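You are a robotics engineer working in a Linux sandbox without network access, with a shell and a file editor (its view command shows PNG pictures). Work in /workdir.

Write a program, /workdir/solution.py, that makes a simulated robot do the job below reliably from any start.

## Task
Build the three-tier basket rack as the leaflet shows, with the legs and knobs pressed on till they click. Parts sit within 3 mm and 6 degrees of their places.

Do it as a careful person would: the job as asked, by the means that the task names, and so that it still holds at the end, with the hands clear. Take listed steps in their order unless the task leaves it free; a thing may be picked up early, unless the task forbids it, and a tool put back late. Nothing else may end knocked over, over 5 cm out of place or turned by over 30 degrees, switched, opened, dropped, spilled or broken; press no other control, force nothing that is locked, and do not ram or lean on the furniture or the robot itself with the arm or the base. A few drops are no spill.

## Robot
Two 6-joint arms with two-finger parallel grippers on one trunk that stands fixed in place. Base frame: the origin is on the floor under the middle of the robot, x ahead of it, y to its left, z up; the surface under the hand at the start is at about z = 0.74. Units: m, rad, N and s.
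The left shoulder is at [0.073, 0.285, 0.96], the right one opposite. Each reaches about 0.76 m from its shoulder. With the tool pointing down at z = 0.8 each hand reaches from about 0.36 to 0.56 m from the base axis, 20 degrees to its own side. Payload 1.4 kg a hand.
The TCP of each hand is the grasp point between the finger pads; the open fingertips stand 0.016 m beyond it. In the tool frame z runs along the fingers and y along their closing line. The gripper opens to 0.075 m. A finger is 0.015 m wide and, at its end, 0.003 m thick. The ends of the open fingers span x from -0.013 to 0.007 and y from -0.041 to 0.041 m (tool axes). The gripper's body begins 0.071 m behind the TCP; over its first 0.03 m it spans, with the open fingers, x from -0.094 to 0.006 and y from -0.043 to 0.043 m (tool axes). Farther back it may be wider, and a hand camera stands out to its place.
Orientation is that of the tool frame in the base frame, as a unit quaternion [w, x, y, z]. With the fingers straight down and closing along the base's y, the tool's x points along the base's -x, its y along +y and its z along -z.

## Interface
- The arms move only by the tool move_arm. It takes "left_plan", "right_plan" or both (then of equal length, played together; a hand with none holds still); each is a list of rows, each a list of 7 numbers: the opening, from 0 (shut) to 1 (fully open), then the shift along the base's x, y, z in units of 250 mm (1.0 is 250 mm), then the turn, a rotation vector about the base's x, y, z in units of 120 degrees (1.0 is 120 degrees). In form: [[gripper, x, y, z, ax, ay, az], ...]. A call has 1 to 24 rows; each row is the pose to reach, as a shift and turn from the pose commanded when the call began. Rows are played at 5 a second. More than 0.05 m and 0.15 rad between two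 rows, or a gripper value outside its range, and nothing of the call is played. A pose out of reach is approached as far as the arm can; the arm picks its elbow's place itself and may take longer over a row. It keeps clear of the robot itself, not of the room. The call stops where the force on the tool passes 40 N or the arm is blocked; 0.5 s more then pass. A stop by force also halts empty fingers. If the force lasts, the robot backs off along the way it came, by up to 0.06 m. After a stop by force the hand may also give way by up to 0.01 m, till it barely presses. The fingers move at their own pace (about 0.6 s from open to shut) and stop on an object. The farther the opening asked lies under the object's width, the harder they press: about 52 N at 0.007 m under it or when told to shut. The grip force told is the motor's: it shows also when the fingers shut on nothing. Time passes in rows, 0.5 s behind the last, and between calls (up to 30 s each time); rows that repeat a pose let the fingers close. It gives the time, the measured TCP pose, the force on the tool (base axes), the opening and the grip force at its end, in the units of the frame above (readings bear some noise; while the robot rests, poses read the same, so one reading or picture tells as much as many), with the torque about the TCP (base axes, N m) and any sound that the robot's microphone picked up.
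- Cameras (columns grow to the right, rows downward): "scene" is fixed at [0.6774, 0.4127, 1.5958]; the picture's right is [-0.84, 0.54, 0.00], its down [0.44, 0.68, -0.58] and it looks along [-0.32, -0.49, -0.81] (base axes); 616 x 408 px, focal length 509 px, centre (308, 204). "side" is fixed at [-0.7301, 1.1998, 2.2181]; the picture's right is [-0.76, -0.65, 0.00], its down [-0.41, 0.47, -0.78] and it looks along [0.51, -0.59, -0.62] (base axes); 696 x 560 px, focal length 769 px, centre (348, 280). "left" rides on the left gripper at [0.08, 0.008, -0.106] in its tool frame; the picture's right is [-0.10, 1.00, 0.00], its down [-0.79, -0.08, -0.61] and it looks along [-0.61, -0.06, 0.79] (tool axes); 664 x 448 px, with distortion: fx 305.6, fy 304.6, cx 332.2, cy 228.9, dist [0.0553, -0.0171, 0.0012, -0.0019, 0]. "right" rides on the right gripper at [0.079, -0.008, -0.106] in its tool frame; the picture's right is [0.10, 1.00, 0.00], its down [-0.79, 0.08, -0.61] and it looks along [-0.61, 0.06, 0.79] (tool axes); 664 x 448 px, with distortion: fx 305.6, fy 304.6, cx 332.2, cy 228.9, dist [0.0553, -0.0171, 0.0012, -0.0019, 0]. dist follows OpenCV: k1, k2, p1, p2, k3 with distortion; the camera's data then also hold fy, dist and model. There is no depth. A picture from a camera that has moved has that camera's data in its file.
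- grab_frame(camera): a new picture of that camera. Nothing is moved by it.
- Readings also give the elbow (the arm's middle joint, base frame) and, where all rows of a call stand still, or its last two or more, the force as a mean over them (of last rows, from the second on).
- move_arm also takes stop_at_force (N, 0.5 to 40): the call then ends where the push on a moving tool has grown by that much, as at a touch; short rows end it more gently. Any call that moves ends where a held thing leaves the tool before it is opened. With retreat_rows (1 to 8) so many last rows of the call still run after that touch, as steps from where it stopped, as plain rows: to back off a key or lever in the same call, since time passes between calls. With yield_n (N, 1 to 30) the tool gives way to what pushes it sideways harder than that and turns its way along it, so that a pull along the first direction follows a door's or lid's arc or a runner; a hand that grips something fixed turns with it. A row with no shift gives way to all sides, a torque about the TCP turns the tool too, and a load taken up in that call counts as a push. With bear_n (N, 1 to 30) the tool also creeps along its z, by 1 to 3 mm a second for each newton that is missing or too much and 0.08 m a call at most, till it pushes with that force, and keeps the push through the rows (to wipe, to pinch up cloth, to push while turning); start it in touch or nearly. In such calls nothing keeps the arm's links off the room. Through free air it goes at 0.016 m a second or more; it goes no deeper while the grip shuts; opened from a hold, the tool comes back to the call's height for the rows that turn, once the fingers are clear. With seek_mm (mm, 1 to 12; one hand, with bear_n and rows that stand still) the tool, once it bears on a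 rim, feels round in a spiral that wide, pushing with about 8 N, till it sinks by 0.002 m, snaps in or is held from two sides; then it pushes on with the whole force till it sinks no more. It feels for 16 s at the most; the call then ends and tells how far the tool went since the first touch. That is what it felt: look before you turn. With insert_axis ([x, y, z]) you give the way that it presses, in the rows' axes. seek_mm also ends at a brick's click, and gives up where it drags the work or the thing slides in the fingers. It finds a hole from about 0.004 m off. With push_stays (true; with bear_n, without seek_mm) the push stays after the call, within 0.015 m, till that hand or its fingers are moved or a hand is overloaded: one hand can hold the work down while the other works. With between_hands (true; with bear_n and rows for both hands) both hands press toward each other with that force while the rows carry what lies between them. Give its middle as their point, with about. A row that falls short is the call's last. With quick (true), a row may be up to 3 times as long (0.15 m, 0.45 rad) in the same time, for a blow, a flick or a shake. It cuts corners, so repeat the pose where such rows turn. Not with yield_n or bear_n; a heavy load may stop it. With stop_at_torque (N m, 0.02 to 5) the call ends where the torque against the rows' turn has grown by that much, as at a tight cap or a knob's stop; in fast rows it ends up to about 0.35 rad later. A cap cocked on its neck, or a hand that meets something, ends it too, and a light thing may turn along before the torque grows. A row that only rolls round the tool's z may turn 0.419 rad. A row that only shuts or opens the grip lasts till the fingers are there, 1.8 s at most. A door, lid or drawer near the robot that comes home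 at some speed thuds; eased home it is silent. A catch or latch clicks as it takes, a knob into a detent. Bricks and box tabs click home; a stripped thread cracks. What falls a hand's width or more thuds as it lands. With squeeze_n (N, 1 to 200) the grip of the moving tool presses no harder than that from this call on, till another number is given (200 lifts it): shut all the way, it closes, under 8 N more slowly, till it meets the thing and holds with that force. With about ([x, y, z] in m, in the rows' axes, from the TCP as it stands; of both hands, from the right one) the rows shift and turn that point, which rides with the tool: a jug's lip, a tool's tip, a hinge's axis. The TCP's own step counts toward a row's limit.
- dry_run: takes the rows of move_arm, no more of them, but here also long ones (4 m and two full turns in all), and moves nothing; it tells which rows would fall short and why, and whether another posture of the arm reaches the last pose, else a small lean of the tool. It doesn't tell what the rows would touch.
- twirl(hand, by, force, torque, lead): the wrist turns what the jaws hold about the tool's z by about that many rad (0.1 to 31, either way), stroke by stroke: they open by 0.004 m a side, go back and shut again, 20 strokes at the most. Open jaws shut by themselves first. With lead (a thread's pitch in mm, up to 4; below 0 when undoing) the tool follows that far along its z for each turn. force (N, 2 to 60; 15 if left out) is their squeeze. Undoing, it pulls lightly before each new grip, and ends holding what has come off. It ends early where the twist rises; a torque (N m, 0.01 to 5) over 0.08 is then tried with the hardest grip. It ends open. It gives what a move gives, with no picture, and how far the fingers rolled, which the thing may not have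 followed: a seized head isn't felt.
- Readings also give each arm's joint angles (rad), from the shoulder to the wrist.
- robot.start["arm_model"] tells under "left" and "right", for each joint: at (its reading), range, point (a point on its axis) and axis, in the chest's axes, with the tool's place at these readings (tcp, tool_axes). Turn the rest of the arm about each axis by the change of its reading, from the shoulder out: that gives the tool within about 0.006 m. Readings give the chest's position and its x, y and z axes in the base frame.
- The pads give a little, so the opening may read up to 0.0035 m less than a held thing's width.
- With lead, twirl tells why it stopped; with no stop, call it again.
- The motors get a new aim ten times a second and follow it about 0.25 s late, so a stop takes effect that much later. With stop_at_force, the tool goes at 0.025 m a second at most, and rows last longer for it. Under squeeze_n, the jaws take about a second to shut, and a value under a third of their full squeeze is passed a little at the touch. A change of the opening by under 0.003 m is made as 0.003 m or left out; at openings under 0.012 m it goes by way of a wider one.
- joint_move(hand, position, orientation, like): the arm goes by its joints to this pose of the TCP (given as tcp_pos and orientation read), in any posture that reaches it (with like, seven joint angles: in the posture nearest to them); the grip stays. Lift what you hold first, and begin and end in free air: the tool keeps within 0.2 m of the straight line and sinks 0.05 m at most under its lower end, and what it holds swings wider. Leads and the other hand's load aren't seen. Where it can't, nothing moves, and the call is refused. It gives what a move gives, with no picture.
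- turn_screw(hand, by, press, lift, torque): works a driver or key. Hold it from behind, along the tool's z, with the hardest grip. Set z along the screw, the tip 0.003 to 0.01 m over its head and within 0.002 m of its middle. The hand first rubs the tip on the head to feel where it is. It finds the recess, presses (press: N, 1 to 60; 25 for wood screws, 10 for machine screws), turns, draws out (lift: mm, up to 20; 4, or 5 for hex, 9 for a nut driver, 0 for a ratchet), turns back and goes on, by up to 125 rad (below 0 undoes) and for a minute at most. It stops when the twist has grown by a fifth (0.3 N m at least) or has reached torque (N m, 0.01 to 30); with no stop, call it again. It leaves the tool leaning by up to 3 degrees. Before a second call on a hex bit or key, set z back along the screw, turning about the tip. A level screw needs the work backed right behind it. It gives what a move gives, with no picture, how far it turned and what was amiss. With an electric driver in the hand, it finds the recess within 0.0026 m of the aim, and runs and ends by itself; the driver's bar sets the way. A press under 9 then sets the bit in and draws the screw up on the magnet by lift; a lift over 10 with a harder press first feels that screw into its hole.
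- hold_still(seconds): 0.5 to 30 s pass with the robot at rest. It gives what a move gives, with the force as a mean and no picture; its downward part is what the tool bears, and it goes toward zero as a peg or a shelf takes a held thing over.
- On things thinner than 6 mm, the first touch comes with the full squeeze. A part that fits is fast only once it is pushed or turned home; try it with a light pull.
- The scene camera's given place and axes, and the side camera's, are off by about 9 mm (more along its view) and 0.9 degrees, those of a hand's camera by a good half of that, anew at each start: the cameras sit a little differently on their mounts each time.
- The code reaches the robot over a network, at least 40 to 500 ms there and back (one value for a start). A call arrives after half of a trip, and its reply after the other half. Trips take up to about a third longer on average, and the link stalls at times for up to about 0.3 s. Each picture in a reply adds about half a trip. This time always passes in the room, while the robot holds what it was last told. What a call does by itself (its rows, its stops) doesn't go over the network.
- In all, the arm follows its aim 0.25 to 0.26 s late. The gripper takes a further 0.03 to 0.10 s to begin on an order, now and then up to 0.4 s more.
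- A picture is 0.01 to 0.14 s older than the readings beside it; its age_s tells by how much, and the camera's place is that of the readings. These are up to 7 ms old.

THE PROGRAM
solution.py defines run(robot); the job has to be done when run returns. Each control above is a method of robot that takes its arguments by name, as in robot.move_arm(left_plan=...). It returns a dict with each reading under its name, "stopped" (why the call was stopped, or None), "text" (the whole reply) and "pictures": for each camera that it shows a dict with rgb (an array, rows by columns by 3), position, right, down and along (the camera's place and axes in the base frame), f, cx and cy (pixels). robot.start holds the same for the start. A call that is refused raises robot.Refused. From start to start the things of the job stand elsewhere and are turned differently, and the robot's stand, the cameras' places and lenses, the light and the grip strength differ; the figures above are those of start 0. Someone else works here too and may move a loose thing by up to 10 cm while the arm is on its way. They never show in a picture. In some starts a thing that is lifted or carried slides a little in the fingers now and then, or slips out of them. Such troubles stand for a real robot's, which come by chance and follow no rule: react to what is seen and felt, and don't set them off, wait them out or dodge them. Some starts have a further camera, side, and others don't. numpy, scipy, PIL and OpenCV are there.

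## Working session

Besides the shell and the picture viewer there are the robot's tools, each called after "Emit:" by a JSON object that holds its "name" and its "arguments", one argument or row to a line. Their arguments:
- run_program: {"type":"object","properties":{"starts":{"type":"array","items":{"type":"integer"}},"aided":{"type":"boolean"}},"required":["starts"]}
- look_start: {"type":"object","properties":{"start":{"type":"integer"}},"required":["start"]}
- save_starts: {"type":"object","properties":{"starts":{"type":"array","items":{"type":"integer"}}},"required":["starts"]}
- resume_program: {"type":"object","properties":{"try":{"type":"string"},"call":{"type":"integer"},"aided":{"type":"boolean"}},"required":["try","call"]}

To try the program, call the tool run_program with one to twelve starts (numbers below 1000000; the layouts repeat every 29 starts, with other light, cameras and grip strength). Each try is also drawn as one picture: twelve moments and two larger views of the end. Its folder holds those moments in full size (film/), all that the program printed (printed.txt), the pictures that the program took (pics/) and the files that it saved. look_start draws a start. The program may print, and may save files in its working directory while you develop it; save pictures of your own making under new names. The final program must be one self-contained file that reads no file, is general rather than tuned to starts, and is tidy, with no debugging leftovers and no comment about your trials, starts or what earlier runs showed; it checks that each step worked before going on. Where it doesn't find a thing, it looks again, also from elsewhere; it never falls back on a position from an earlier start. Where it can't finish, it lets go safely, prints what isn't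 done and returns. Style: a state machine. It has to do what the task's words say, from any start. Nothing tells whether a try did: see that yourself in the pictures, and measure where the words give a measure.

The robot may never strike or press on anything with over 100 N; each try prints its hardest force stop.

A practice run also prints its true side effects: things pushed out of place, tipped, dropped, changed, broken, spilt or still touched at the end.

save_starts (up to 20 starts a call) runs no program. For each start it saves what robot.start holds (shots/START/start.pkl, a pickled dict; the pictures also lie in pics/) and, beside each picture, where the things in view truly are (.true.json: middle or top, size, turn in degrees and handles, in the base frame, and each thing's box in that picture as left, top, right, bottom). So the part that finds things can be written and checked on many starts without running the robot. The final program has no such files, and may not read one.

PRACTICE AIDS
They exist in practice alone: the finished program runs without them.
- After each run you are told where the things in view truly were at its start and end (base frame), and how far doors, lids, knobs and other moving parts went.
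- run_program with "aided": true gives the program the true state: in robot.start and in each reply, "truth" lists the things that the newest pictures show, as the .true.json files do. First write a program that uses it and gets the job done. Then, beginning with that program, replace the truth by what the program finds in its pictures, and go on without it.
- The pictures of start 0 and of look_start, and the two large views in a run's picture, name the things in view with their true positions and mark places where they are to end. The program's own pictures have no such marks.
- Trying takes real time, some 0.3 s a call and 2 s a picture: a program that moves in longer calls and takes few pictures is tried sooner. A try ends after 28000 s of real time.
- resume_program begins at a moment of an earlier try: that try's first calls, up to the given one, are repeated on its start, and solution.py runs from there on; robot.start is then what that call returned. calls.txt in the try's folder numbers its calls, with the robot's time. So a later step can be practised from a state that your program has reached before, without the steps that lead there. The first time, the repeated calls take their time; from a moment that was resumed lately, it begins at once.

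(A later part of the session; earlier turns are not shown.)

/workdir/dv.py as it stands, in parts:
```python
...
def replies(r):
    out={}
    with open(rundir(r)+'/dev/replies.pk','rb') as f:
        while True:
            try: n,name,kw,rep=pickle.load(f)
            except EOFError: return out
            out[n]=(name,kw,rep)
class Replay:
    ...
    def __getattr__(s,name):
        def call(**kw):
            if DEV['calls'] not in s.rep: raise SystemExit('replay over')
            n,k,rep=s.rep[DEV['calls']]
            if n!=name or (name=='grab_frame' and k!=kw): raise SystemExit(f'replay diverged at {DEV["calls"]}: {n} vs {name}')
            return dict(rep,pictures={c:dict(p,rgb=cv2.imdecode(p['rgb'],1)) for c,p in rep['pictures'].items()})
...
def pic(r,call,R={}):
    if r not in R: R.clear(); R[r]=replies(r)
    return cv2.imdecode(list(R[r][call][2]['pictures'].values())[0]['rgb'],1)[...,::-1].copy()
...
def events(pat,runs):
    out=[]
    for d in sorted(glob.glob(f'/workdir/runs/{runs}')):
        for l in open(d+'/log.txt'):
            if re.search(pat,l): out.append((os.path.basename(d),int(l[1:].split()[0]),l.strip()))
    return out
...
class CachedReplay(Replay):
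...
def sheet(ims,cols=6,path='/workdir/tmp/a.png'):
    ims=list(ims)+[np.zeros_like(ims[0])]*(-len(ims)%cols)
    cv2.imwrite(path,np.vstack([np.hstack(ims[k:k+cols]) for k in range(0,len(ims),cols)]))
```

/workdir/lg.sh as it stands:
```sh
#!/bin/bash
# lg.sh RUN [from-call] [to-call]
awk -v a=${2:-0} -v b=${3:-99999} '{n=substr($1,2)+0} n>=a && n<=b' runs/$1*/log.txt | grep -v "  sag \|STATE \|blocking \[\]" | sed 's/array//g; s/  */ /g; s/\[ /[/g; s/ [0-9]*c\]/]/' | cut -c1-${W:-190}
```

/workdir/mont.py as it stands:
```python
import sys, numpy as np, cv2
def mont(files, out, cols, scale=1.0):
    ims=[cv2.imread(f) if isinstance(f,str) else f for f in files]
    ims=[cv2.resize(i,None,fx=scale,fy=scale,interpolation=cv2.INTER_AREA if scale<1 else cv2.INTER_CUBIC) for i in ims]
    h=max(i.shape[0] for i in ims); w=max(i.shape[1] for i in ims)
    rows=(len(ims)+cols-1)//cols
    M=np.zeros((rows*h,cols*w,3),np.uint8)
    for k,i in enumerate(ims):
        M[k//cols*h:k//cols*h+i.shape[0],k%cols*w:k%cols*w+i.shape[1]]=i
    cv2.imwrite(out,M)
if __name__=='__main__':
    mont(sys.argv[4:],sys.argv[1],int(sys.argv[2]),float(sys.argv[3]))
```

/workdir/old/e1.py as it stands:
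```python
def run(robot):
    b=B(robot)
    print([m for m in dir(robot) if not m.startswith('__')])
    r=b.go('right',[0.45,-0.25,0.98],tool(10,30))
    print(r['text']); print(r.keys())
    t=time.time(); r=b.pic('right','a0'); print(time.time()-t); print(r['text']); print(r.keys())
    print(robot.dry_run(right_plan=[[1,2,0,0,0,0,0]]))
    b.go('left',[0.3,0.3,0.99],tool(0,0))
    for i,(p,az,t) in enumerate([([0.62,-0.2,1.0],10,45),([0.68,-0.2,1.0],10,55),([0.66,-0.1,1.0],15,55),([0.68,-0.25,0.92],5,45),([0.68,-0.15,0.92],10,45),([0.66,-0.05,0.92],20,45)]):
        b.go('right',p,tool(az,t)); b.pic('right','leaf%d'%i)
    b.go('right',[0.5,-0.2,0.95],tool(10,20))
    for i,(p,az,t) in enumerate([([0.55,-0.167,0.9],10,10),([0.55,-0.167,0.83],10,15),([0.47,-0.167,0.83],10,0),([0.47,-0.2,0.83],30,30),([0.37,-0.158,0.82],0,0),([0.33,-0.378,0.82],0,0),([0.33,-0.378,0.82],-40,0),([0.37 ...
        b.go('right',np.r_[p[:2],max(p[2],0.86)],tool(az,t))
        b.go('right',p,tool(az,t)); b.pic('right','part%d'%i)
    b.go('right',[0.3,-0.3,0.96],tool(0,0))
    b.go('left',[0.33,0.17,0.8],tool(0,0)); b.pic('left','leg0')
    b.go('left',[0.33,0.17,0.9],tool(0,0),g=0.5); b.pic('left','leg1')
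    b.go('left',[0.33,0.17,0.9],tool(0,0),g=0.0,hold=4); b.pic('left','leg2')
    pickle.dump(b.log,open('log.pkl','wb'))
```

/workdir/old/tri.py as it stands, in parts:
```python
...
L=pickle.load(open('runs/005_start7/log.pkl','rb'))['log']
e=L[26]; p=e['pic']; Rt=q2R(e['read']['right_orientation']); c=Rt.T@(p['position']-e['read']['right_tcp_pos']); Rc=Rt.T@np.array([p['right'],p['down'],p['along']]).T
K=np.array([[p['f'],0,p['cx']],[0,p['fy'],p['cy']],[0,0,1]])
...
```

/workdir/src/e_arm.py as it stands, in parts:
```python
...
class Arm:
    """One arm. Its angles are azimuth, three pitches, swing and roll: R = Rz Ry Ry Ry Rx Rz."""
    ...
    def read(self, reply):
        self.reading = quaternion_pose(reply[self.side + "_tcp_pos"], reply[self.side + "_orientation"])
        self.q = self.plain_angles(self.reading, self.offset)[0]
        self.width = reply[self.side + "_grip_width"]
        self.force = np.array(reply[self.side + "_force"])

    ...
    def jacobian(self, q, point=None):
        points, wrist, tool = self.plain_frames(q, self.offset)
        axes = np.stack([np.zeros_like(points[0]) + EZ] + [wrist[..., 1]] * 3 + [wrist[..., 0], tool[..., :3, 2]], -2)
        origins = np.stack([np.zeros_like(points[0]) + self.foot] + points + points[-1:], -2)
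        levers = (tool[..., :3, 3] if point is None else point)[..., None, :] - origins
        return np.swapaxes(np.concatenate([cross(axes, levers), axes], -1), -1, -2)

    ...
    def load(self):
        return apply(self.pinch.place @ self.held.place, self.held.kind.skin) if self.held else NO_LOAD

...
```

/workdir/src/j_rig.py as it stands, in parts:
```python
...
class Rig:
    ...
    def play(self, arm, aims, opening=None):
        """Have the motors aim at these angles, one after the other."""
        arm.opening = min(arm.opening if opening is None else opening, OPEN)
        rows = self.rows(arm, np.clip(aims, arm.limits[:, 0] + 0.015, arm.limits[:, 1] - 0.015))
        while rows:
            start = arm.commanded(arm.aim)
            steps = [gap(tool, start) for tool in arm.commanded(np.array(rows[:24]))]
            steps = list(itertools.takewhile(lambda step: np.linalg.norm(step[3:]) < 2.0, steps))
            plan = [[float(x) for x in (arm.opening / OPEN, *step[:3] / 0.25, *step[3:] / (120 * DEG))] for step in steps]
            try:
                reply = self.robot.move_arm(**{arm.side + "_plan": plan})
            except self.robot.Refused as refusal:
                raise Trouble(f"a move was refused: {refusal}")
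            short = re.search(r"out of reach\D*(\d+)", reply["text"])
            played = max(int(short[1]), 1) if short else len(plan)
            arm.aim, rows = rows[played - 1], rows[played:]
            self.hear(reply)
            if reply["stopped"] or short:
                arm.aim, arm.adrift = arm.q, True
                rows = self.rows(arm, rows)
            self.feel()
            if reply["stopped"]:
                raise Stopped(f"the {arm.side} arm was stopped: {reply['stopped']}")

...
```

```bash
cd /workdir; cat > pl.sh <<'E'
#!/bin/bash
# pl.sh RUN from to : plans and troubles only
awk -v a=${2:-0} -v b=${3:-99999} '{n=substr($1,2)+0} n>=a && n<=b' runs/$1/log.txt | grep -E "PLAN|RAKE|PRINT|site|missing|raked" | sed 's/array//g; s/  */ /g; s/\[ /[/g; s/ [0-9]*s [0-9]*c\]/]/; s/grasp.*//; s/PLAN //; s/white //; s/\. / /g; s/\.\]/]/g; s/-> pass.*->/-> P ->/; s/stopped in row.*//' | awk '/missing/{m++; next} {if(m) print "   searches x" m; m=0; print}' | cut -c1-120
E
chmod +x pl.sh; ./pl.sh 028_start74 0 720 | grep -v "searches\|no way to bring"
```

```text
[27] site [0.46 -0.08] 90.0
[27] leg l c0.7 at[478 66 760] tilt0 -> spot l c0.7 at[538 215 760] tilt0 
[42] green basket r c0.4 at[397 -78 772] tilt9 -> spot r c0.4 at[457 17 772] tilt9 
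[57] RAKE cup [662 -18] r c3.8 at[699 0 772] tilt44 roll100 pull60 beyond51
[62] PRINT the right arm was stopped: 
[66] RAKE cup [662 -21] r c3.9 at[698 -4 772] tilt50 roll-64 pull60 beyond51
[74] raked [3.32 2.29 6.4 0.19 -1.16 0.11] [7 3.4 -2 ]
[76] RAKE cup [657 -20] r c3.8 at[693 -3 772] tilt47 roll-64 pull60 beyond50
[79] PRINT the cup can't be made out where it was
[82] RAKE cup [663 -19] r c4.3 at[699 -3 772] tilt50 roll70 pull60 beyond51
[87] PRINT the cup can't be made out where it was
[87] RAKE cup [661 18] r c4.0 at[638 5 774] tilt29 roll-93 pull60 beyond19
[90] PRINT the right arm was stopped: 
[93] RAKE cup [646 10] r c3.9 at[623 -2 774] tilt26 roll99 pull60 beyond19
[99] raked [-0.73 1.11 0.02 0.06 0.35 -0.07] [7.8 3.1 -2 ]
[107] RAKE cup [611 -16] r c3.4 at[641 0 787] tilt32 roll99 pull60 beyond42
[114] raked [8.2 4.74 11.83 1.23 -2.26 -0.28] [5.7 3.3 0.6]
[119] RAKE cup [568 -39] r c5.4 at[581 -32 784] tilt56 roll-64 pull16 beyond26
[126] raked [2.56 2.7 7.24 0.41 -0.85 0.02] [5.1 4.7 -4.2]
[134] divider r c0.4 at[361 -456 784] tilt9 -> SEAT r c0.3 at[457 -75 782] tilt9 
[161] leg l c2.1 at[516 53 757] tilt36 -> P -> SEAT r c0.2 at[515 -167 823] tilt18 
[192] leg l c0.9 at[334 85 760] tilt27 -> SEAT l c1.2 at[510 16 834] tilt63 
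[215] leg l c1.0 at[532 205 760] tilt27 -> SEAT l c1.2 at[387 -160 834] tilt63 
[236] leg l c1.1 at[361 258 760] tilt27 -> SEAT l c1.2 at[388 19 834] tilt63 
[257] blue cup r c0.8 at[433 -225 768] tilt18 -> spot r c0.4 at[407 -288 768] tilt18 
[270] yellow basket l c0.8 at[685 293 770] tilt45 -> SEAT l c0.9 at[454 15 871] tilt45 
[277] PRINT the basket has slid in the fingers
[277] yellow basket l c0.0 at[696 299 784] tilt45 -> SEAT l c0.6 at[459 15 863] tilt45 
[294] divider r c0.5 at[423 -487 784] tilt18 -> SEAT r c0.3 at[453 -78 883] tilt18 
[319] leg l c0.6 at[471 302 760] tilt0 -> P -> SEAT r c0.2 at[512 -169 934] tilt18 
[346] leg l c0.6 at[346 380 760] tilt0 -> P -> SEAT r c0.4 at[516 10 924] tilt36 
[378] leg l c0.7 at[421 165 760] tilt0 -> P -> SEAT r c0.2 at[397 12 934] tilt18 
[397] PRINT the leg has slid in the fingers
[397] leg r c0.0 at[402 17 976] tilt17 -> spot r c0.2 at[319 -275 803] tilt19 
[404] leg r c0.2 at[320 -273 782] tilt9 -> SEAT r c0.3 at[393 -167 925] tilt9 
[424] leg r c1.1 at[299 -10 760] tilt9 -> P -> SEAT l c0.2 at[395 14 934] tilt18 
[428] PRINT there is no room to grip the leg that way
[450] leg r c1.7 at[318 -12 760] tilt18 -> P -> SEAT l c0.4 at[394 15 939] tilt18 
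[454] PRINT there is no room to grip the leg that way
[459] leg r c2.8 at[299 -8 760] tilt9 -> spot r c0.6 at[330 -328 760] tilt9 
[476] leg r c1.2 at[314 -296 759] tilt36 -> SEAT r c1.0 at[389 6 937] tilt54 
[494] black knob r c0.8 at[630 -172 760] tilt27 -> spot r c0.7 at[312 14 760] tilt27 
[508] red basket r c0.6 at[569 -550 771] tilt27 -> SEAT r c0.6 at[450 -172 974] tilt27 
[530] divider r c0.6 at[391 -470 783] tilt27 -> SEAT r c0.4 at[452 -80 984] tilt27 
[558] black knob r c0.7 at[312 15 760] tilt27 -> SEAT r c0.6 at[509 -172 1005] tilt27 
[575] black knob l c1.1 at[327 -193 758] tilt45 -> SEAT l c0.9 at[511 13 1003] tilt45 
[597] black knob r c0.7 at[515 -244 760] tilt27 -> SEAT r c0.6 at[390 8 1005] tilt27 
[618] black knob r c0.9 at[324 -81 759] tilt36 -> SEAT r c0.7 at[388 -172 1004] tilt36 
[636] blue cup r c0.6 at[406 -285 767] tilt36 -> SEAT r c1.4 at[453 50 971] tilt36 
[644] PRINT the right arm was stopped: 
[644] blue cup r c0.0 at[441 58 1015] tilt34 -> SEAT r c2.3 at[452 50 972] tilt36 
[650] PRINT the right arm was stopped: 
[650] blue cup r c0.0 at[444 56 984] tilt33 -> spot r c0.5 at[448 -294 768] tilt36 
[658] blue cup r c0.5 at[458 -300 766] tilt36 -> SEAT r c1.6 at[460 -193 969] tilt37 
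[701] PRINT no blue cup can be found
```

```bash
cd /workdir; cat src/i_plan.py
```

```text
# ---------------------------------------------------------------- planning

STANDOFF = 0.045
CAMERA = np.array([0.08, 0, -0.106])
RANDOM = np.random.default_rng(1)


class Stance:
    """An arm with a grasp on a part: the part's pose, the arm's angles, how much this is disliked, the part or seat
    that it is at, and angles that it passes on its way in and out."""

    def __init__(self, arm, grasp, place, q, cost, sweep=()):
        self.arm, self.grasp, self.place, self.q, self.cost = arm, grasp, place, q, cost
        self.tool = place @ grasp.tool
        self.at, self.sweep = None, np.array([q, *sweep])

    def balls(self):
        centres, radii = self.arm.balls(self.sweep, self.grasp.opening)
        return centres.reshape(-1, 3), np.tile(radii, len(centres))

    def clearance(self, shape, place):
        centres, radii = self.balls()
        return (shape.distance(apply(inv(place), centres)) - radii).min()


class Stroke(Stance):
    """The shut fingers come down on the far side of a part and rake it nearer. The tool goes through four poses."""

    def __init__(self, arm, part, tools, sweep, cost):
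        super().__init__(arm, Grasp(inv(part.world()) @ tools[1], 0, 0), part.world(), sweep[1], cost, sweep)
        self.tools = tools
        self.raked = apply(pose(tools[2, :3, 3] - tools[1, :3, 3] + 5 * MM * EZ) @ part.world(), part.kind.skin)

    def balls(self):
        centres, radii = super().balls()
        return np.vstack([centres, self.raked]), np.append(radii, np.zeros(len(self.raked)))


class Plan:
    """How a part gets to a goal: taken up, perhaps given to the other hand and received there, and put in place.
    A plan with no put is a stroke."""

    def __init__(self, take, put=None, give=None, receive=None):
        self.take, self.put, self.give, self.receive = take, put, give, receive
        self.cost = take.cost + (put.cost if put else 0) + (1.5 + give.cost + receive.cost if give else 0)


def backed(tools, distance):
    return tools @ pose(-distance * EZ)


def raised(tools, height):
    return pose(height * EZ) @ tools


def strain(q, slack):
    """How much a posture is disliked."""
    return 0.04 / np.maximum(slack, 0.02) + 0.15 * q[..., 4] ** 2 + 0.04 * q[..., 5] ** 2


class Planner:
    def __init__(self, world):
        self.world = world
        self.pairs = {}

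    def stances(self, arm, grasps, places, rise, skip, mating=False, press=0.0):
        """For each grasp that the arm can take on a part, and raise it with, the best stance. The places are poses of
        the part that look alike. When mating, the camera must see under the part; press is a force to be exerted."""
        tools = places[None] @ np.array([grasp.tool for grasp in grasps])[:, None]
        which, spin = np.nonzero(tools[..., 2, 2] < -0.45)
        tools = tools[which, spin]
        q, slack = arm.solve(tools)
        ok = slack > 0.1
        which, spin, tools, q, slack = (a[ok] for a in (which, spin, tools, q, slack))
        up, up_slack = arm.solve(raised(tools, rise))
        back, back_slack = arm.solve(backed(tools, STANDOFF))
        slack = np.minimum(slack, np.minimum(up_slack, back_slack) + 0.06)
        if press:
            slack = np.minimum(slack, arm.slack(q + arm.pushing(q, places[0, :3, 3], -press * EZ)) + 0.1)
        cost = strain(q, slack) + 1.5 * (1 + tools[:, 2, 2]) + np.array([grasp.cost for grasp in grasps])[which]
        if mating:
            sight = unit(tools[:, :3, 3] + tools[:, :3, :3] @ CAMERA - tools[:, :3, 3] + 0.04 * EZ)
            cost += np.maximum(sight[:, 2] - 0.8, 0) * 8 + np.maximum(0.4 - slack, 0) * 4
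        order = [k for k in np.argsort(cost) if slack[k] > 0.1]
        queues, best = {}, {}
        for k in order:
            queues.setdefault(which[k], []).append(k)
        parked = arm.other.balls(arm.other.parking, OPEN)
        for rank in (0, 1, 3, 6, 10):
            chosen = np.array([queue[rank] for j, queue in queues.items()
                               if len(queue) > rank and (j not in best or cost[queue[rank]] + 0.15 < best[j].cost)], int)
            openings, room = np.array([grasps[j].opening for j in which[chosen]]), np.full(len(chosen), 0.02)
            for angles, spare in ((q, 0), ((2 * q + back) / 3, 1 * MM), (back, 6 * MM), (up, 1 * MM)):
                ok = room > 1.5 * MM
                if ok.any():
                    balls = arm.balls(angles[chosen[ok]], openings[ok])
                    room[ok] = np.minimum(room[ok], self.world.room(*balls, skip, parked, 0.02 + spare) - spare)
            for k, clear in zip(chosen, room):
                total = cost[k] + 1.2 * MM / max(clear, MM) - 0.03
                if clear > 1.5 * MM and total < (best[which[k]].cost if which[k] in best else np.inf):
                    best[which[k]] = Stance(arm, grasps[which[k]], places[spin[k]], q[k], total, (back[k], up[k]))
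        return sorted(best.values(), key=lambda stance: stance.cost)

    def strokes(self, arm, part, skip):
        """The strokes with which an arm can rake a part toward its foot. A leg that points at the arm, with its far end
        about out of reach, may be pushed round by its near end."""
        middle = part.middle() * [1, 1, 0]
        outward = (middle - arm.foot) * [1, 1, 0]
        found, along = self.strokes_from(arm, part, middle, unit(outward), skip), part.world()[:3, 2]
        if part.kind is LEG and abs(along @ unit(outward)) > 0.85 and np.linalg.norm(outward) > 0.685:
            along = along * np.sign(along @ outward)
            for side in (-1, 1):
                for stroke in self.strokes_from(arm, part, middle - 0.018 * along, side * cross(EZ, along), skip):
                    stroke.cost += 1.5 + 0.3 * (side * middle[1] < 0)
                    found.append(stroke)
        return found

    def strokes_from(self, arm, part, point, outward, skip):
        """The strokes that come from a direction and cross a part at a point. Fingers that lie flat can only roll a round
        part, and must stop before their tips have passed its top."""
        top, line = apply(part.world(), part.shape.corners)[:, 2].max(), np.arange(-part.shape.radius, part.shape.radius, MM)
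        depths = part.shape.distance(apply(inv(part.world()), point + (top - 3 * MM) * EZ + line[:, None] * outward))
        ridge = line[depths < max(depths.min(), 0) + MM]
        hollows = [at for at in ridge[0] + [0.012, 0.025, 0.05] if at < ridge[-1] and np.interp(at, line, depths) > 5 * MM]
        beyond, tilt, roll, pull, dip = (grid.ravel() for grid in np.meshgrid(
            hollows + list(ridge[-1] + np.array([2, 5, 9, 13, 18]) * MM), np.arange(20, 67, 3) * DEG,
            np.array([-100, -90, -70, -35, 0, 35, 70, 90, 100]) * DEG, [0.06, 0.035, 0.016], [0.025, 0.008]))
        azimuth = math.atan2(*(point - arm.foot)[1::-1])
        axes = turns(azimuth, 2) @ turns(math.pi - tilt, 1) @ turns(roll, 2)
        bottoms = gripper_balls(poses(np.zeros(3), axes), 0.0)[..., 2] - HAND[:, 3]
        low = np.maximum(top - dip, TABLE + 4 * MM)
        points = point + beyond[:, None] * outward - 14 * MM * axes[..., 2] * [1, 1, 0]
        points[:, 2] = low - bottoms[:, HAND[:, 2] > 0].min(1)
        lift, back = (top + 0.015 - low)[:, None] * EZ, pull[:, None] * outward
        tools = poses(np.stack([points + lift, points, points - back, points - back + lift], 1), axes[:, None])
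        q, slack = arm.solve(tools)
        ok = (slack.min(1) > 0.04) & (points[:, 2] + bottoms[:, HAND[:, 2] < -0.025].min(1) > np.maximum(low - 6 * MM, TABLE + 7 * MM))
        if ridge[-1] - ridge[0] < 0.025:
            ok &= (tilt < 52 * DEG) | (pull < 2 * (beyond - ridge.mean()) - 6 * MM)
        ok &= (tilt > 52 * DEG) | (pull > 0.03) & (dip > 0.02)
        cost = (4.5 + 1.5 * tilt + 20 * np.minimum(beyond.max() - beyond, 0.03) - 25 * pull - 20 * dip
                + 0.3 * strain(q[:, 1], slack.min(1)))
        order = [k for k in np.argsort(cost) if ok[k]]
        parked, found = arm.other.balls(arm.other.parking, OPEN), []
        for k in order[:20] + order[20::len(order) // 30 + 1]:
            stroke = Stroke(arm, part, tools[k], q[k], cost[k])
            if self.world.room(*stroke.balls(), skip, parked) > 2 * MM:
                found.append(stroke)
        return found

    def connect(self, kind, takes, puts, skip, passing=True):
        """The best plan from any of the takes to any of the puts."""
        direct = [Plan(take, put) for take in takes for put in puts if take.grasp is put.grasp and take.arm is put.arm]
        best = min(direct, key=lambda plan: plan.cost, default=None)
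        for arm in self.world.arms if passing else ():
            gives = [take for take in takes if take.arm is arm][:45]
            receives = [put for put in puts if put.arm is not arm][:30]
            if gives and receives:
                best = self.hand_over(kind, gives, receives, skip, best)
        return best

    def meetings(self, kind, first, second):
        """The poses, in the first hand's axes, at which a second hand can take a part from it, and how tight they are."""
        if (first, second) not in self.pairs:
            tools = inv(first.tool) @ kind.spins[::3 if kind.fold > 2 else 1] @ second.tool
            room = np.full(len(tools), FAR)
            for giver_back, opening, taker_back in ((0, first.opening, 0), (0, first.width, 0.015), (0.015, first.opening, 0)):
                ok = room > 3 * MM
                if ok.any():
                    giver = gripper_balls(pose(-giver_back * EZ), opening)
                    taker = gripper_balls(backed(tools[ok], taker_back), second.opening)
                    gaps = ball_room(taker.reshape(-1, 3), giver, HAND[:, 3]).reshape(ok.sum(), -1) - HAND[:, 3]
                    room[ok] = np.minimum(room[ok], gaps.min(1))
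            self.pairs[first, second] = [(tool, 4 * MM / clear) for tool, clear in zip(tools, room) if clear > 3 * MM]
        return self.pairs[first, second]

    def offers(self, arm, skip):
        """Tool poses at which an arm may hold something out to the other one, with their angles and costs."""
        n = 2500
        points = RANDOM.uniform([0.27, -0.2, 0.83], [0.46, 0.2, 1.08], (n, 3))
        azimuth = np.arctan2(points[:, 1] - arm.foot[1], points[:, 0] - arm.foot[0])
        tilt, swing, roll = RANDOM.uniform([-10, -50, -105], [85, 50, 105], (n, 3)).T * DEG
        tools = poses(points, turns(azimuth, 2) @ turns(math.pi - tilt, 1) @ turns(swing, 0) @ turns(roll, 2))
        q, slack = arm.solve(tools)
        slack = np.minimum(slack, arm.solve(backed(tools, STANDOFF))[1] + 0.06)
        cost = strain(q, slack) + 4 * (points[:, 2] - 0.83) + 8 * np.maximum(0.33 - points[:, 0], 0)
        for body in self.world.standing():
            if body.kind is BASKET and body not in skip:
                local = np.abs(apply(inv(body.world()), points))
                cost += 0.7 * ((local[:, 0] < 0.125) & (local[:, 1] < 0.095))
        best = [k for k in np.argsort(cost) if slack[k] > 0.15][:1200]
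        ok = self.world.room(*arm.balls(q[best], 0.04), skip) > 0.025
        return tools[best][ok], q[best][ok], cost[best][ok]

    def hand_over(self, kind, takes, puts, skip, best):
        """A plan by way of the other hand, if there is one that beats the best so far."""
        giver, taker = takes[0].arm, puts[0].arm
        pairs = sorted(((take, put) for take in takes for put in puts), key=lambda pair: pair[0].cost + pair[1].cost)
        offers, budget = None, 500
        for take, put in pairs:
            base = take.cost + put.cost + 1.5
            if budget < 0 or (best and base + 1.2 > best.cost):
                break
            for relative, tightness in self.meetings(kind, take.grasp, put.grasp):
                tools, qs, costs = offers = offers or self.offers(giver, skip)
                budget -= 4 if best else 1
                likely = np.flatnonzero(tools[:, 2, :3] @ relative[:3, 2] < 0.1)
                q, slack = taker.solve(tools[likely] @ relative)
                back, back_slack = taker.solve(backed(tools[likely] @ relative, STANDOFF))
                slack = np.minimum(slack, back_slack + 0.06)
                extra = strain(q, slack) + tightness
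                total = np.where(slack > 0.15, base + costs[likely] + extra, np.inf)
                for k in np.argsort(total)[:3]:
                    if total[k] >= (best.cost if best else np.inf):
                        break
                    place = tools[likely[k]] @ inv(take.grasp.tool)
                    holding = giver.balls(qs[likely[k]], take.grasp.width, apply(inv(take.grasp.tool), kind.skin))
                    coming = taker.balls(np.array([q[k], back[k]]), put.grasp.opening)
                    bare = giver.balls(qs[likely[k]], take.grasp.width)
                    if (self.world.room(*holding, skip) > 0.025 and self.world.room(*coming, skip).min() > 0.02
                            and self.world.room(*coming, skip, bare).min() > 3 * MM):
                        received = tools[likely[k]] @ relative @ inv(put.grasp.tool)
                        best = Plan(take, put, Stance(giver, take.grasp, place, qs[likely[k]], costs[likely[k]]),
                                    Stance(taker, put.grasp, received, q[k], extra[k]))
                        break
        return best

    def lifted(self, arm, q, height):
        """Angles that hold the tool higher, and nearer to the arm's foot if they must."""
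        tool = arm.tool(q)
        inward = unit((arm.foot - tool[:3, 3]) * [1, 1, 0])
        for pull in (0, 0.25, 0.5, 1):
            angles, slack = arm.solve(pose(height * (EZ + pull * inward)) @ tool)
            if slack > 0.04:
                return angles
        return q - [0, 2 * height, 0, 0, 0, 0]

    def route(self, arm, goal, opening, skip=(), margin=0.02):
        """Angles that lead the arm and its load to the goal with room to spare, or None."""
        start, load = arm.q, arm.load()
        other = arm.other.balls(arm.other.q, arm.other.opening, arm.other.load())
        tips, radii = arm.balls(np.array([start, goal]), opening, load)
        ends = self.world.room(tips, radii, skip, other) - 1.5 * MM

        def clear(corners):
            centres = arm.balls(spaced(corners, 0.03), opening, load)[0]
            gone, left = (np.linalg.norm(centres[:, :8] - tip[:8], axis=2).max(1) for tip in tips)
            needed = np.minimum(margin, np.minimum(ends[0] + 0.15 * gone, ends[1] + 0.15 * left))
            return (self.world.room(centres, radii, skip, other) >= needed).all()

        def exits(q):
            return ([[]] + [[self.lifted(arm, q, height)] for height in (0.04, 0.08, 0.14, 0.22)]
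                    + [[self.lifted(arm, q, 0.03), self.lifted(arm, q, height)] for height in (0.1, 0.2)]
                    + [[angles] for angles, slack in zip(*arm.solve(np.array([backed(arm.tool(q), d) for d in (0.05, 0.1)])))
                       if slack > 0.04])

        outs = [[start] + way for way in exits(start) if not way or clear([start] + way)]
        ins = [way[::-1] + [goal] for way in exits(goal) if not way or clear(way[::-1] + [goal])]
        options = sorted((a + b for a in outs for b in ins), key=length_of)
        for corners in options[:30]:
            if clear(corners):
                return corners
        return self.wander(arm, outs, ins, clear) or (self.route(arm, goal, opening, skip, 0.008) if margin > 0.01 else None)

    @staticmethod
    def wander(arm, outs, ins, clear):
        """Grow ways at random from both ends of a route till two of them meet, and cut the corners that aren't needed."""
        ends = np.array([outs[0][0], ins[0][-1], arm.parking])
        low = np.maximum(ends.min(0) - [0.4, 0.6, 0.3, 0.6, 0.4, 0.4], arm.limits[:, 0] + 0.1)
        high = np.minimum(ends.max(0) + 0.4, arm.limits[:, 1] - 0.1)
        trees = [list(outs), [way[::-1] for way in ins]]
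        for turn in range(300):
            aim, reached = RANDOM.uniform(low, high), []
            for tree in trees[::(-1) ** turn]:
                way = min(tree, key=lambda way: length_of([way[-1], aim]))
                if not reached:
                    aim = way[-1] + (aim - way[-1]) * min(RANDOM.uniform(0.08, 0.6) / length_of([way[-1], aim]), 1)
                if abs(aim[4]) > 1.25 or aim[2] < 0.3 or not clear([way[-1], aim]):
                    break
                reached.append(way + [aim])
                tree.append(reached[-1])
            if len(reached) == 2:
                corners = trees[0][-1] + trees[1][-1][-2::-1]
                for k in range(len(corners) - 2, 0, -1):
                    if clear([corners[k - 1], corners[k + 1]]):
                        del corners[k]
                return corners
        return None


LEVERS = np.array([1.0, 1.0, 0.8, 0.55, 0.45, 0.35])


def length_of(corners):
    return np.linalg.norm(np.diff(corners, axis=0) * LEVERS, axis=1).sum()


def spaced(corners, step):
    """Angles along a path of corners, at most a step apart."""
    path = [np.asarray(corners[0])]
    for a, b in zip(corners, corners[1:]):
        n = int(length_of([a, b]) / step) + 1
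        path += [a + (b - a) * (k + 1) / n for k in range(n)]
```

```bash
cd /workdir; W=150 ./lg.sh 028_start74 57 133 | grep -v missing; W=150 ./lg.sh 028_start74 636 651; python3 - <<'E'
exec(open('dv.py').read())
R=replies('028_start74'); ims=[]
for n,(name,kw,rep) in R.items():
    if name=='grab_frame' and (57<=n<=133 or 640<=n<=652) and kw['camera']=='right':
        im=cv2.resize(pic('028_start74',n),(332,224)); cv2.putText(im,str(n),(3,14),0,.5,(0,0,255),2); ims.append(im)
    if n in (62,63,90,91,643,644,649,650) and name=='move_arm': print(n,len(kw['right_plan']) if 'right_plan' in kw else 'left',rep['right_tcp_pos'],rep['right_force'],str(rep['stopped'])[:30], rep.get('heard'))
sheet(ims,5)
E
```

```text
[57 152s] focus basket shown 0.66 score 0.91 edges 0.88 [-0.05 0.29 0. 0. -0. -0.02] [0. -0. -2.72 -0.19 0.26 -0. ]
[57 152s] PLAN RAKE cup [662. -18.] r c3.8 at[699. 0. 772.] tilt44 roll100 pull60 beyond51
[60 161s] focus cup shown 1.00 score 1.00 edges 1.00 [16.25 6.34 0. -0. 0. 0.03] [-0. -0. -0.57 -0.05 0.18 0. ]
[61 163s] TEXT stopped in row 5 (right hand): the force on the tool passed its limit at 40 N (the readings are from after the stop); the commanded pos
[62 165s] PRINT the right arm was stopped: stopped in row 5 (right hand): the force on the tool passed its limit at 40 N (the readings are from after 
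[63 170s] TEXT right hand out of reach, approached as far as the arm can: row 17 (row 17: joint 4 at its end (1 is at the shoulder); short by 0.009 m 
[64 171s] TEXT right hand out of reach, approached as far as the arm can: row 1 (row 1: joint 4 at its end (1 is at the shoulder); short by 0.021 m an
[66 175s] PLAN RAKE cup [662. -21.] r c3.9 at[698. -4. 772.] tilt50 roll-64 pull60 beyond51
[71 188s] focus cup shown 1.00 score 0.93 edges 0.97 [3.09 6.8 0. -0. -0. 0.23] [-0. -0. -1.82 -0.06 0.08 0. ]
[74 200s] raked [3.32 2.29 6.4 0.19 -1.16 0.11] [7. 3.4 -2. ]
[76 203s] PLAN RAKE cup [657. -20.] r c3.8 at[693. -3. 772.] tilt47 roll-64 pull60 beyond50
[79 208s] focus cup shown 0.84 score 0.00 edges 0.00 [0. 0. 0. 0. 0. 0.] [0. 0. 0. 0. 0. 0.]
[79 208s] PRINT the cup can't be made out where it was
[82 219s] PLAN RAKE cup [663. -19.] r c4.3 at[699. -3. 772.] tilt50 roll70 pull60 beyond51
[87 232s] focus cup shown 1.00 score 0.04 edges 0.11 [3.95 -3.99 0. 0. -0. -6.33] [0. -0. -0.41 0. -0. 0. ]
[87 232s] PRINT the cup can't be made out where it was
[87 232s] PLAN RAKE cup [661. 18.] r c4.0 at[638. 5. 774.] tilt29 roll-93 pull60 beyond19
[89 237s] TEXT stopped in row 5 (right hand): the force on the tool passed its limit at 40 N (the readings are from after the stop); the commanded pos
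[90 239s] PRINT the right arm was stopped: stopped in row 5 (right hand): the force on the tool passed its limit at 40 N (the readings are from after 
[91 244s] TEXT right hand out of reach, approached as far as the arm can: row 18 (row 18: joint 4 at its end (1 is at the shoulder); short by 0.012 m 
[93 249s] PLAN RAKE cup [646. 10.] r c3.9 at[623. -2. 774.] tilt26 roll99 pull60 beyond19
[97 261s] focus cup shown 0.79 score 0.95 edges 0.98 [5.27 2.88 0. -0. -0. 0.19] [-0. -0. -0.86 -0. 0.13 0. ]
[99 270s] raked [-0.73 1.11 0.02 0.06 0.35 -0.07] [7.8 3.1 -2. ]
[107 294s] PLAN RAKE cup [611. -16.] r c3.4 at[641. 0. 787.] tilt32 roll99 pull60 beyond42
[111 306s] focus cup shown 1.00 score 0.99 edges 0.98 [6.18 -0.02 0. -0. -0. -0.15] [-0. 0. -1.46 -0. 0.1 0. ]
[114 316s] raked [8.2 4.74 11.83 1.23 -2.26 -0.28] [5.7 3.3 0.6]
[119 329s] PLAN RAKE cup [568. -39.] r c5.4 at[581. -32. 784.] tilt56 roll-64 pull16 beyond26
[124 342s] focus cup shown 1.00 score 0.78 edges 0.87 [-1.38 0.88 -0. -0. -0. 0.33] [0. -0. 0.05 0. -0.01 -0. ]
[126 349s] raked [2.56 2.7 7.24 0.41 -0.85 0.02] [5.1 4.7 -4.2]
[636 1600s] PLAN blue cup r c0.6 at[406. -285. 767.] tilt36 -> SEAT r c1.4 at[453. 50. 971.] tilt36 grasp [3. -17. 27.] [-0.59 0. -0.81]
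[638 1606s] focus cup shown 0.96 score 0.92 edges 0.88 [0.03 -1.07 -0. -0. 0. -0.05] [-0. 0. 0.22 0.04 -0.13 0. ]
[638 1606s] restance [0.04 -1.07 0. -0. 0. -0.05]
[639 1610s] at grasp [-0.92 0.83 1.28 0.11 0.36 0.09]
[640 1611s] closed 1.9 3.0
[643 1620s] TEXT stopped in row 5 (right hand): the force on the tool passed its limit at 40 N (the readings are from after the stop); the commanded p
[644 1623s] TEXT stopped in row 10 (right hand): the force on the tool passed its limit at 40 N (the readings are from after the stop); the commanded 
[644 1623s] PRINT the right arm was stopped: stopped in row 10 (right hand): the force on the tool passed its limit at 40 N (the readings are from aft
[644 1623s] PLAN blue cup r c0.0 at[441. 58. 1015.] tilt34 -> SEAT r c2.3 at[452. 50. 972.] tilt36 grasp [4. -17. 28.] [-0.58 0. -0.81]
[646 1626s] held cup shown 0.68 score 0.70 edges 0.78 [0.42 0.06 0.11 -0.03 0.03 -0.02]
[646 1626s] rack shown 0.22 score 0.71 edges 0.56 [([6.66, 2.47, 0. , 0. , 0. , -0.39]), ([-1.67, -0.62, -6.07, 0.41, 0.34, -0.15]), ([0.07, -0.18, 0.
[647 1628s] TEXT stopped in row 3 (right hand): the force on the tool passed its limit at 40 N (the readings are from after the stop); the commanded p
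[649 1632s] TEXT stopped in row 4 (right hand): the force on the tool passed its limit at 40 N (the readings are from after the stop); the commanded p
[650 1634s] PRINT the right arm was stopped: stopped in row 4 (right hand): the force on the tool passed its limit at 40 N (the readings are from afte
[650 1634s] aside cup 4.025517687337803
[650 1634s] PLAN blue cup r c0.0 at[444. 56. 984.] tilt33 -> spot r c0.5 at[448. -294. 768.] tilt36 grasp [4. -17. 28.] [-0.58 0. -0.81]
62 7 [0.713, 0.0111, 0.8616] [14.1, 4.9, -1.1] None None
63 18 [0.3252, -0.3355, 1.0823] [3.6, 0.5, 3.3] None None
90 9 [0.7097, 0.0081, 0.8449] [10.4, 5.1, -2.0] None None
91 18 [0.3153, -0.3398, 1.0846] [5.2, -0.5, 4.4] None None
643 8 [0.455, 0.0811, 0.9898] [4.9, 6.2, 2.4] stopped in row 5 (right hand): None
644 10 [0.4497, 0.0815, 1.0342] [-0.7, -1.6, -1.6] stopped in row 10 (right hand) None
649 11 [0.4557, 0.0827, 1.0172] [-8.6, -11.4, -7.2] stopped in row 4 (right hand): None
650 7 [0.455, 0.0803, 1.008] [0.7, 0.2, -1.5] None None
```

View /workdir/tmp/a.png

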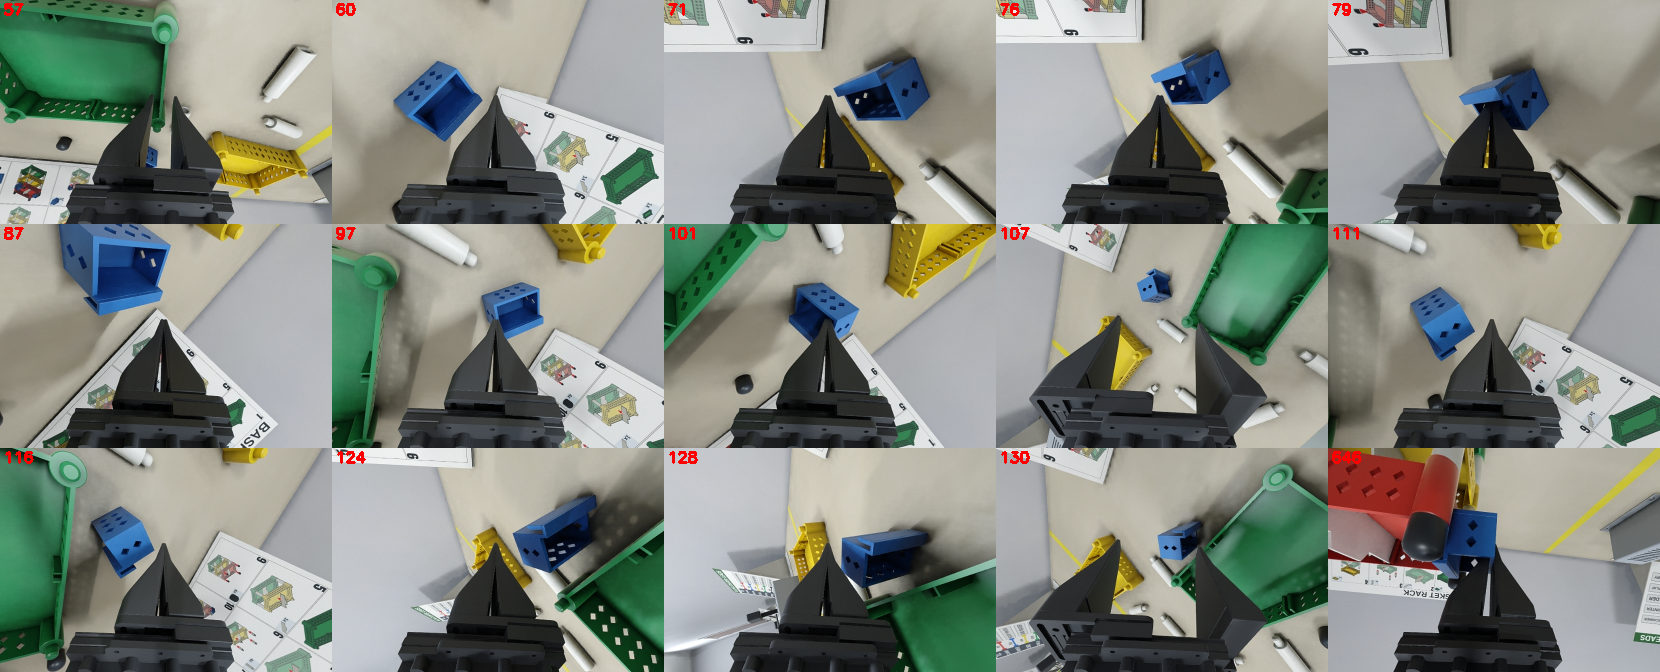

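```bash
cd /workdir; cat > t34.py <<'E'
exec(open('dv.py').read())
for r,c,l in events('TEXT stopped','02[3-8]*'):
    R=CachedReplay(r).rep; job,_=load(r,0,'survey') if 0 else (None,None)
    st=CachedReplay(r).start
    name,kw,rep=R[c]; side='right' if 'right_plan' in kw else 'left'
    a=Arm(side,st); a.read(rep); q=a.q
    J=a.jacobian(q); s=np.linalg.svd(np.vstack([J[:3],J[3:]*0.1]))[1]
    Ji=np.linalg.inv(J.T)[:3]
    print(r,c,side,np.round(rep[side+'_tcp_pos'],3),'q',np.round(q,2),'F/Nm',np.round(np.linalg.norm(Ji,axis=0),0),'F',rep[side+'_force'],l.split('stopped in')[1][:8],len(kw[side+'_plan']))
E
python3 t34.py; sed -n '/    def solve/,/^def /p' src/e_arm.py | head -75; grep -n "^FRICTION\|^SAG\|^STIFF\|^STRAIGHT" src/e_arm.py
```

```text
028_start74 61 right [0.7  0.01 0.82] q [ 0.37  1.38  0.36  0.55 -0.08  1.75] F/Nm [ 2. 11. 22. 11.  1.  1.] F [14.1, 5.8, -3.1]  row 5 ( 9
028_start74 89 right [0.69 0.   0.85] q [ 0.37  1.3   0.33  0.62 -0.07  1.12] F/Nm [ 2. 12. 24. 12.  1.  1.] F [14.0, 5.8, -2.0]  row 5 ( 18
028_start74 643 right [0.46 0.08 0.99] q [0.84 0.95 0.2  1.51 0.43 0.8 ] F/Nm [ 2. 19. 39. 20.  1.  2.] F [4.9, 6.2, 2.4]  row 5 ( 8
028_start74 644 right [0.45 0.08 1.03] q [0.83 0.88 0.18 1.53 0.38 0.8 ] F/Nm [ 2. 22. 44. 23.  1.  2.] F [-0.7, -1.6, -1.6]  row 10  10
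028_start74 647 right [0.46 0.08 0.99] q [0.83 0.95 0.2  1.5  0.42 0.79] F/Nm [ 2. 19. 38. 20.  1.  2.] F [1.7, 2.0, -1.4]  row 3 ( 11
028_start74 649 right [0.46 0.08 1.02] q [0.83 0.91 0.19 1.5  0.4  0.79] F/Nm [ 2. 20. 41. 21.  1.  2.] F [-8.6, -11.4, -7.2]  row 4 ( 11
    def solve(self, tools):
        """Motor angles for an array of true tool poses, and their least distance from a limit."""
        q, stretch = self.plain_angles(inv(self.stand()) @ tools, self.offset + self.faults[13:], STRAIGHTEST + 0.03)
        q = q - self.bend(q)
        return q, np.minimum(np.minimum(self.slack(q), stretch * 25), 1.3 - np.abs(q[..., 4]))

    def jacobian(self, q, point=None):
        points, wrist, tool = self.plain_frames(q, self.offset)
        axes = np.stack([np.zeros_like(points[0]) + EZ] + [wrist[..., 1]] * 3 + [wrist[..., 0], tool[..., :3, 2]], -2)
        origins = np.stack([np.zeros_like(points[0]) + self.foot] + points + points[-1:], -2)
        levers = (tool[..., :3, 3] if point is None else point)[..., None, :] - origins
        return np.swapaxes(np.concatenate([cross(axes, levers), axes], -1), -1, -2)

    def pushing(self, q, point, force):
        """How far beyond these angles the motors must aim for the arm to push with a force at a point."""
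        return force @ self.jacobian(q, point)[..., :3, :] / STIFFNESS

    def friction(self, q):
        """How far beyond a joint its motor must aim before it moves; the shoulder's grows with the reach."""
        reach = np.linalg.norm((self.plain_frames(q, self.offset)[0][3] - self.foot)[:2])
        return FRICTION + [0, 0.03 * (reach - 0.33), 0, 0, 0, 0]

    def slack(self, q):
        return np.minimum(q - self.limits[:, 0], self.limits[:, 1] - q).min(-1)

    def balls(self, q, opening, load=NO_LOAD):
        """Centres and radii of the balls that fill the arm and its load (points in tool axes) for an array of angles."""
        (shoulder, elbow, wrist, hub), axes, tool = self.plain_frames(q + self.bend(q), self.offset + self.faults[13:])
        links = [hub - 0.05 * axes[..., 0], wrist - 0.025 * axes[..., 0]]
        links += [wrist + (elbow - wrist) * f for f in (0, 0.2, 0.4, 0.6, 0.8, 1)]
        links += [elbow + (shoulder - elbow) * f for f in (0.25, 0.5)]
        carried = load @ np.swapaxes(tool[..., :3, :3], -1, -2) + tool[..., None, :3, 3]
        centres = np.concatenate([gripper_balls(tool, opening), np.stack(links, -2), carried], -2)
        return apply(self.stand(), centres), np.concatenate([HAND[:, 3], LINK_RADII, np.zeros(len(load))])

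    def load(self):
        return apply(self.pinch.place @ self.held.place, self.held.kind.skin) if self.held else NO_LOAD

    def update(self):
        self.node.place = self.trim @ self.tool(self.q)

    def angles(self, tool):
        """Motor angles for a tool pose near the place that the camera last looked at."""
        return self.solve(inv(self.trim) @ tool)[0]

    def fingers(self):
        return [Body(FINGERS[side], "black", pose(side * self.width / 2 * EY), self.node) for side in (-1, 1)]

    def gripper(self):
        return self.fingers() + [Body(PALM, "black", np.eye(4), self.node)]


def calibrate(arms, sightings):
11:STIFFNESS = np.array([80.0, 80.0, 80.0, 10.0, 10.0, 10.0])
12:FRICTION = np.array([4, 14, 9, 11, 7, 6]) * 1e-3
13:STRAIGHTEST = 0.11
14:SAG = np.array([0, 4, -3, 5.5, 0, 0]) * 1e-3
```

```bash
cd /workdir; sed -n '1,/^class Part/p' src/f_kinds.py; sed -n '/^HAND/,/^class Arm/p' src/e_arm.py
```

```text
# ---------------------------------------------------------------- what can be done with each kind of part

class Grasp:
    """A pinch: the tool's pose in the part's axes, the width between the pads, and how much it is disliked."""

    def __init__(self, tool, width, cost):
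        self.tool, self.width, self.cost = tool, width, cost
        self.opening = min(width + 16 * MM, OPEN) * (width > 0)


class Kind:
    """A kind of part. It looks the same after `fold` turns about its z; `downs` are the sides that it can rest on;
    `pinches` are (point, closing direction, width, cost) in mm, the point being where the pads' middles go."""

    def __init__(self, name, shape, fold, downs, pinches=(), depths=(3,)):
        self.name, self.shape, self.fold = name, shape, fold
        self.spins = poses(np.zeros(3), turns(np.arange(fold) * 2 * math.pi / fold, 2))
        self.rests = [self.resting(turn_onto(unit(np.array(down, float) + [1e-9, 0, 0]), -EZ)) for down in downs]
        self.skin = self.thinned(shape.edges(np.array([1.0, 0.5, 0.2]))[0], shape.radius / 9)
        self.grasps = [grasp for pinch in pinches for grasp in self.around(*pinch, depths)]
        self.tools = np.array([grasp.tool for grasp in self.grasps]).reshape(-1, 4, 4)
        self.costs = np.array([grasp.cost for grasp in self.grasps])

    def resting(self, axes):
        """The pose with these axes that touches the floor z = 0, its middle over the origin."""
        return pose(-(axes @ self.shape.middle) * [1, 1, 0] - (self.shape.corners @ axes[2]).min() * EZ, axes)

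    @staticmethod
    def thinned(points, spacing):
        return points[np.unique((points / spacing).round(), axis=0, return_index=True)[1]]

    def around(self, point, closing, width, cost, depths):
        """The grasps of one pinch from all the directions in which the open hand is clear of the part."""
        grasps = []
        for flip in (1,) if self.fold > 2 else (1, -1):
            y = flip * np.array(closing, float)
            for angle in np.arange(0, 360, 9) * DEG:
                z = rot(y * angle) @ -EZ if abs(y[2]) < 0.5 else rot(y * angle) @ EX
                axes = np.stack([cross(y, z), y, z], 1)
                for depth in depths:
                    tool = pose((point - axes @ [-2.0, 0, depth]) * MM, axes)
                    grasp = Grasp(tool, width * MM, cost + 0.03 * max(depth, 0))
                    tools = np.array([tool, tool @ pose(-0.012 * EZ), tool, tool])
                    openings = [grasp.opening, grasp.opening, grasp.width + 8 * MM, grasp.width + 3 * MM]
                    balls = gripper_balls(tools, np.array(openings))
                    room = self.shape.distance(balls.reshape(-1, 3)).reshape(4, -1) - HAND[:, 3]
                    if room[:3].min() > 2.5 * MM and room[3].min() > 0.5 * MM and room[0, HAND[:, 2] < -0.025].min() > 6 * MM:
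                        grasps.append(grasp)
        return grasps

    def firm(self, grasp):
        """Whether enough of both pads bears on the part."""
        pad = np.array([(x, 0, z) for x in range(-14, 6, 2) for z in range(-12, 12, 2) if x > z - 17]) * MM
        inside = [self.shape.distance(apply(grasp.tool, pad + side * (grasp.width / 2 - MM) * EY)) < 0 for side in (-1, 1)]
        return min(np.sum(inside, 1)) >= 12

    def level(self, place, like):
        """The pose, shifted and turned in the plane from like, that is nearest to place."""
        turn = rot(EZ * yaw_of(place @ inv(like)))
        shift = (apply(place, self.shape.middle) - apply(like, self.shape.middle)) * [1, 1, 0]
        middle = apply(like, self.shape.middle)
        return pose(middle + shift - turn @ middle, turn) @ like

    def tipped(self, place):
        """Whether a pose is of any but the usual rest."""
        return abs(place[2, 2] - self.rests[0][2, 2]) > 0.1

    def alike(self, place, like):
        """Whether a fit that starts from either of two resting poses would end the same."""
        if self is LEG:
            return abs(place[:3, 2] @ like[:3, 2]) > 0.9
        return abs(place[2, 3] - like[2, 3]) < MM and np.linalg.norm(gap(self.nearest_spin(place, like), like)[3:]) < 0.45

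    def nearest_spin(self, place, like):
        """The pose that looks the same as place and is turned least from like."""
        if self.fold > 2:
            return pose(place[:3, 3], turn_onto(like[:3, 2], place[:3, 2]) @ like[:3, :3])
        options = place @ self.spins
        return options[(options[:, :3, :3] * like[:3, :3]).sum((1, 2)).argmax()]


BASKET = Kind("basket", basket_shape(), 2, [-EZ, EZ],
              [((93, y, 30), EX, 3, 0.2 + abs(y) / 60) for y in (-30, 0, 30)]
              + [((x, 63, 30), EY, 3, abs(x) / 100) for x in (-58, -32, 32, 58)])
DIVIDER = Kind("divider", divider_shape(), 2, [EY],
               [((0, 0, 34), EY, 3, 0), ((0, 0, 12), EY, 3, 0.5), ((0, 0, 23), EZ, 46, 1)]
               + [((42, 0, 17), EZ, 34, 1), ((42, 0, 20), EY, 3, 1)], (3, 10.5))
LEG = Kind("leg", leg_shape(), 36, [EX, -EZ],
           [((0, 0, z), EY, 20, cost) for z, cost in ((6, 0.8), (11, 0.1), (19, 0), (30, 0), (41, 0), (50, 0), (55, 0.8))], (2, 7, 10.5))
KNOB = Kind("knob", knob_shape(), 36, [-EZ, EX, EZ], [((0, 0, z), EY, 21.6, 0) for z in (6, 10, 13)], (2, 6.5, 9.5))
CUP = Kind("cup", cup_shape(), 1, [-EZ, EX, -EX, -EY, (0, 26, -7), (0, -8, 33)],
           [((0, -2, 25), EX, 58, 0), ((0, -16.5, 26), EY, 3, 0.1), ((0, -2, 11), EX, 58, 0.3), ((0, 0, 12), EY, 36, 0.3)])
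HOLDER = Kind("holder", holder_shape(), 2, [-EZ])
POSTS = np.array([(x, y, 41.5) for x in (-90, 90) for y in (-60, 60)]) * MM
FLOOR = 5.9 * MM
TIERS = ("green", "yellow", "red")
KIT = {**{(BASKET, colour): 1 for colour in TIERS},
       (HOLDER, "wood"): 1, (CUP, "blue"): 2, (DIVIDER, "white"): 3, (LEG, "white"): 8, (KNOB, "black"): 4}


class Part(Body):
HAND = hand_balls()
LINK_RADII = np.array([52, 52, 52, 48, 48, 48, 50, 60, 54, 54]) * MM
NO_LOAD = np.zeros((0, 3))


def gripper_balls(tools, opening):
    """Centres of the gripper's balls for an array of tool poses."""
    centres = HAND[:, :3] + np.multiply.outer(np.multiply.outer(opening, HAND[:, 4]) / 2, EY)
    return centres @ np.swapaxes(tools[..., :3, :3], -1, -2) + tools[..., None, :3, 3]


class Arm:
```

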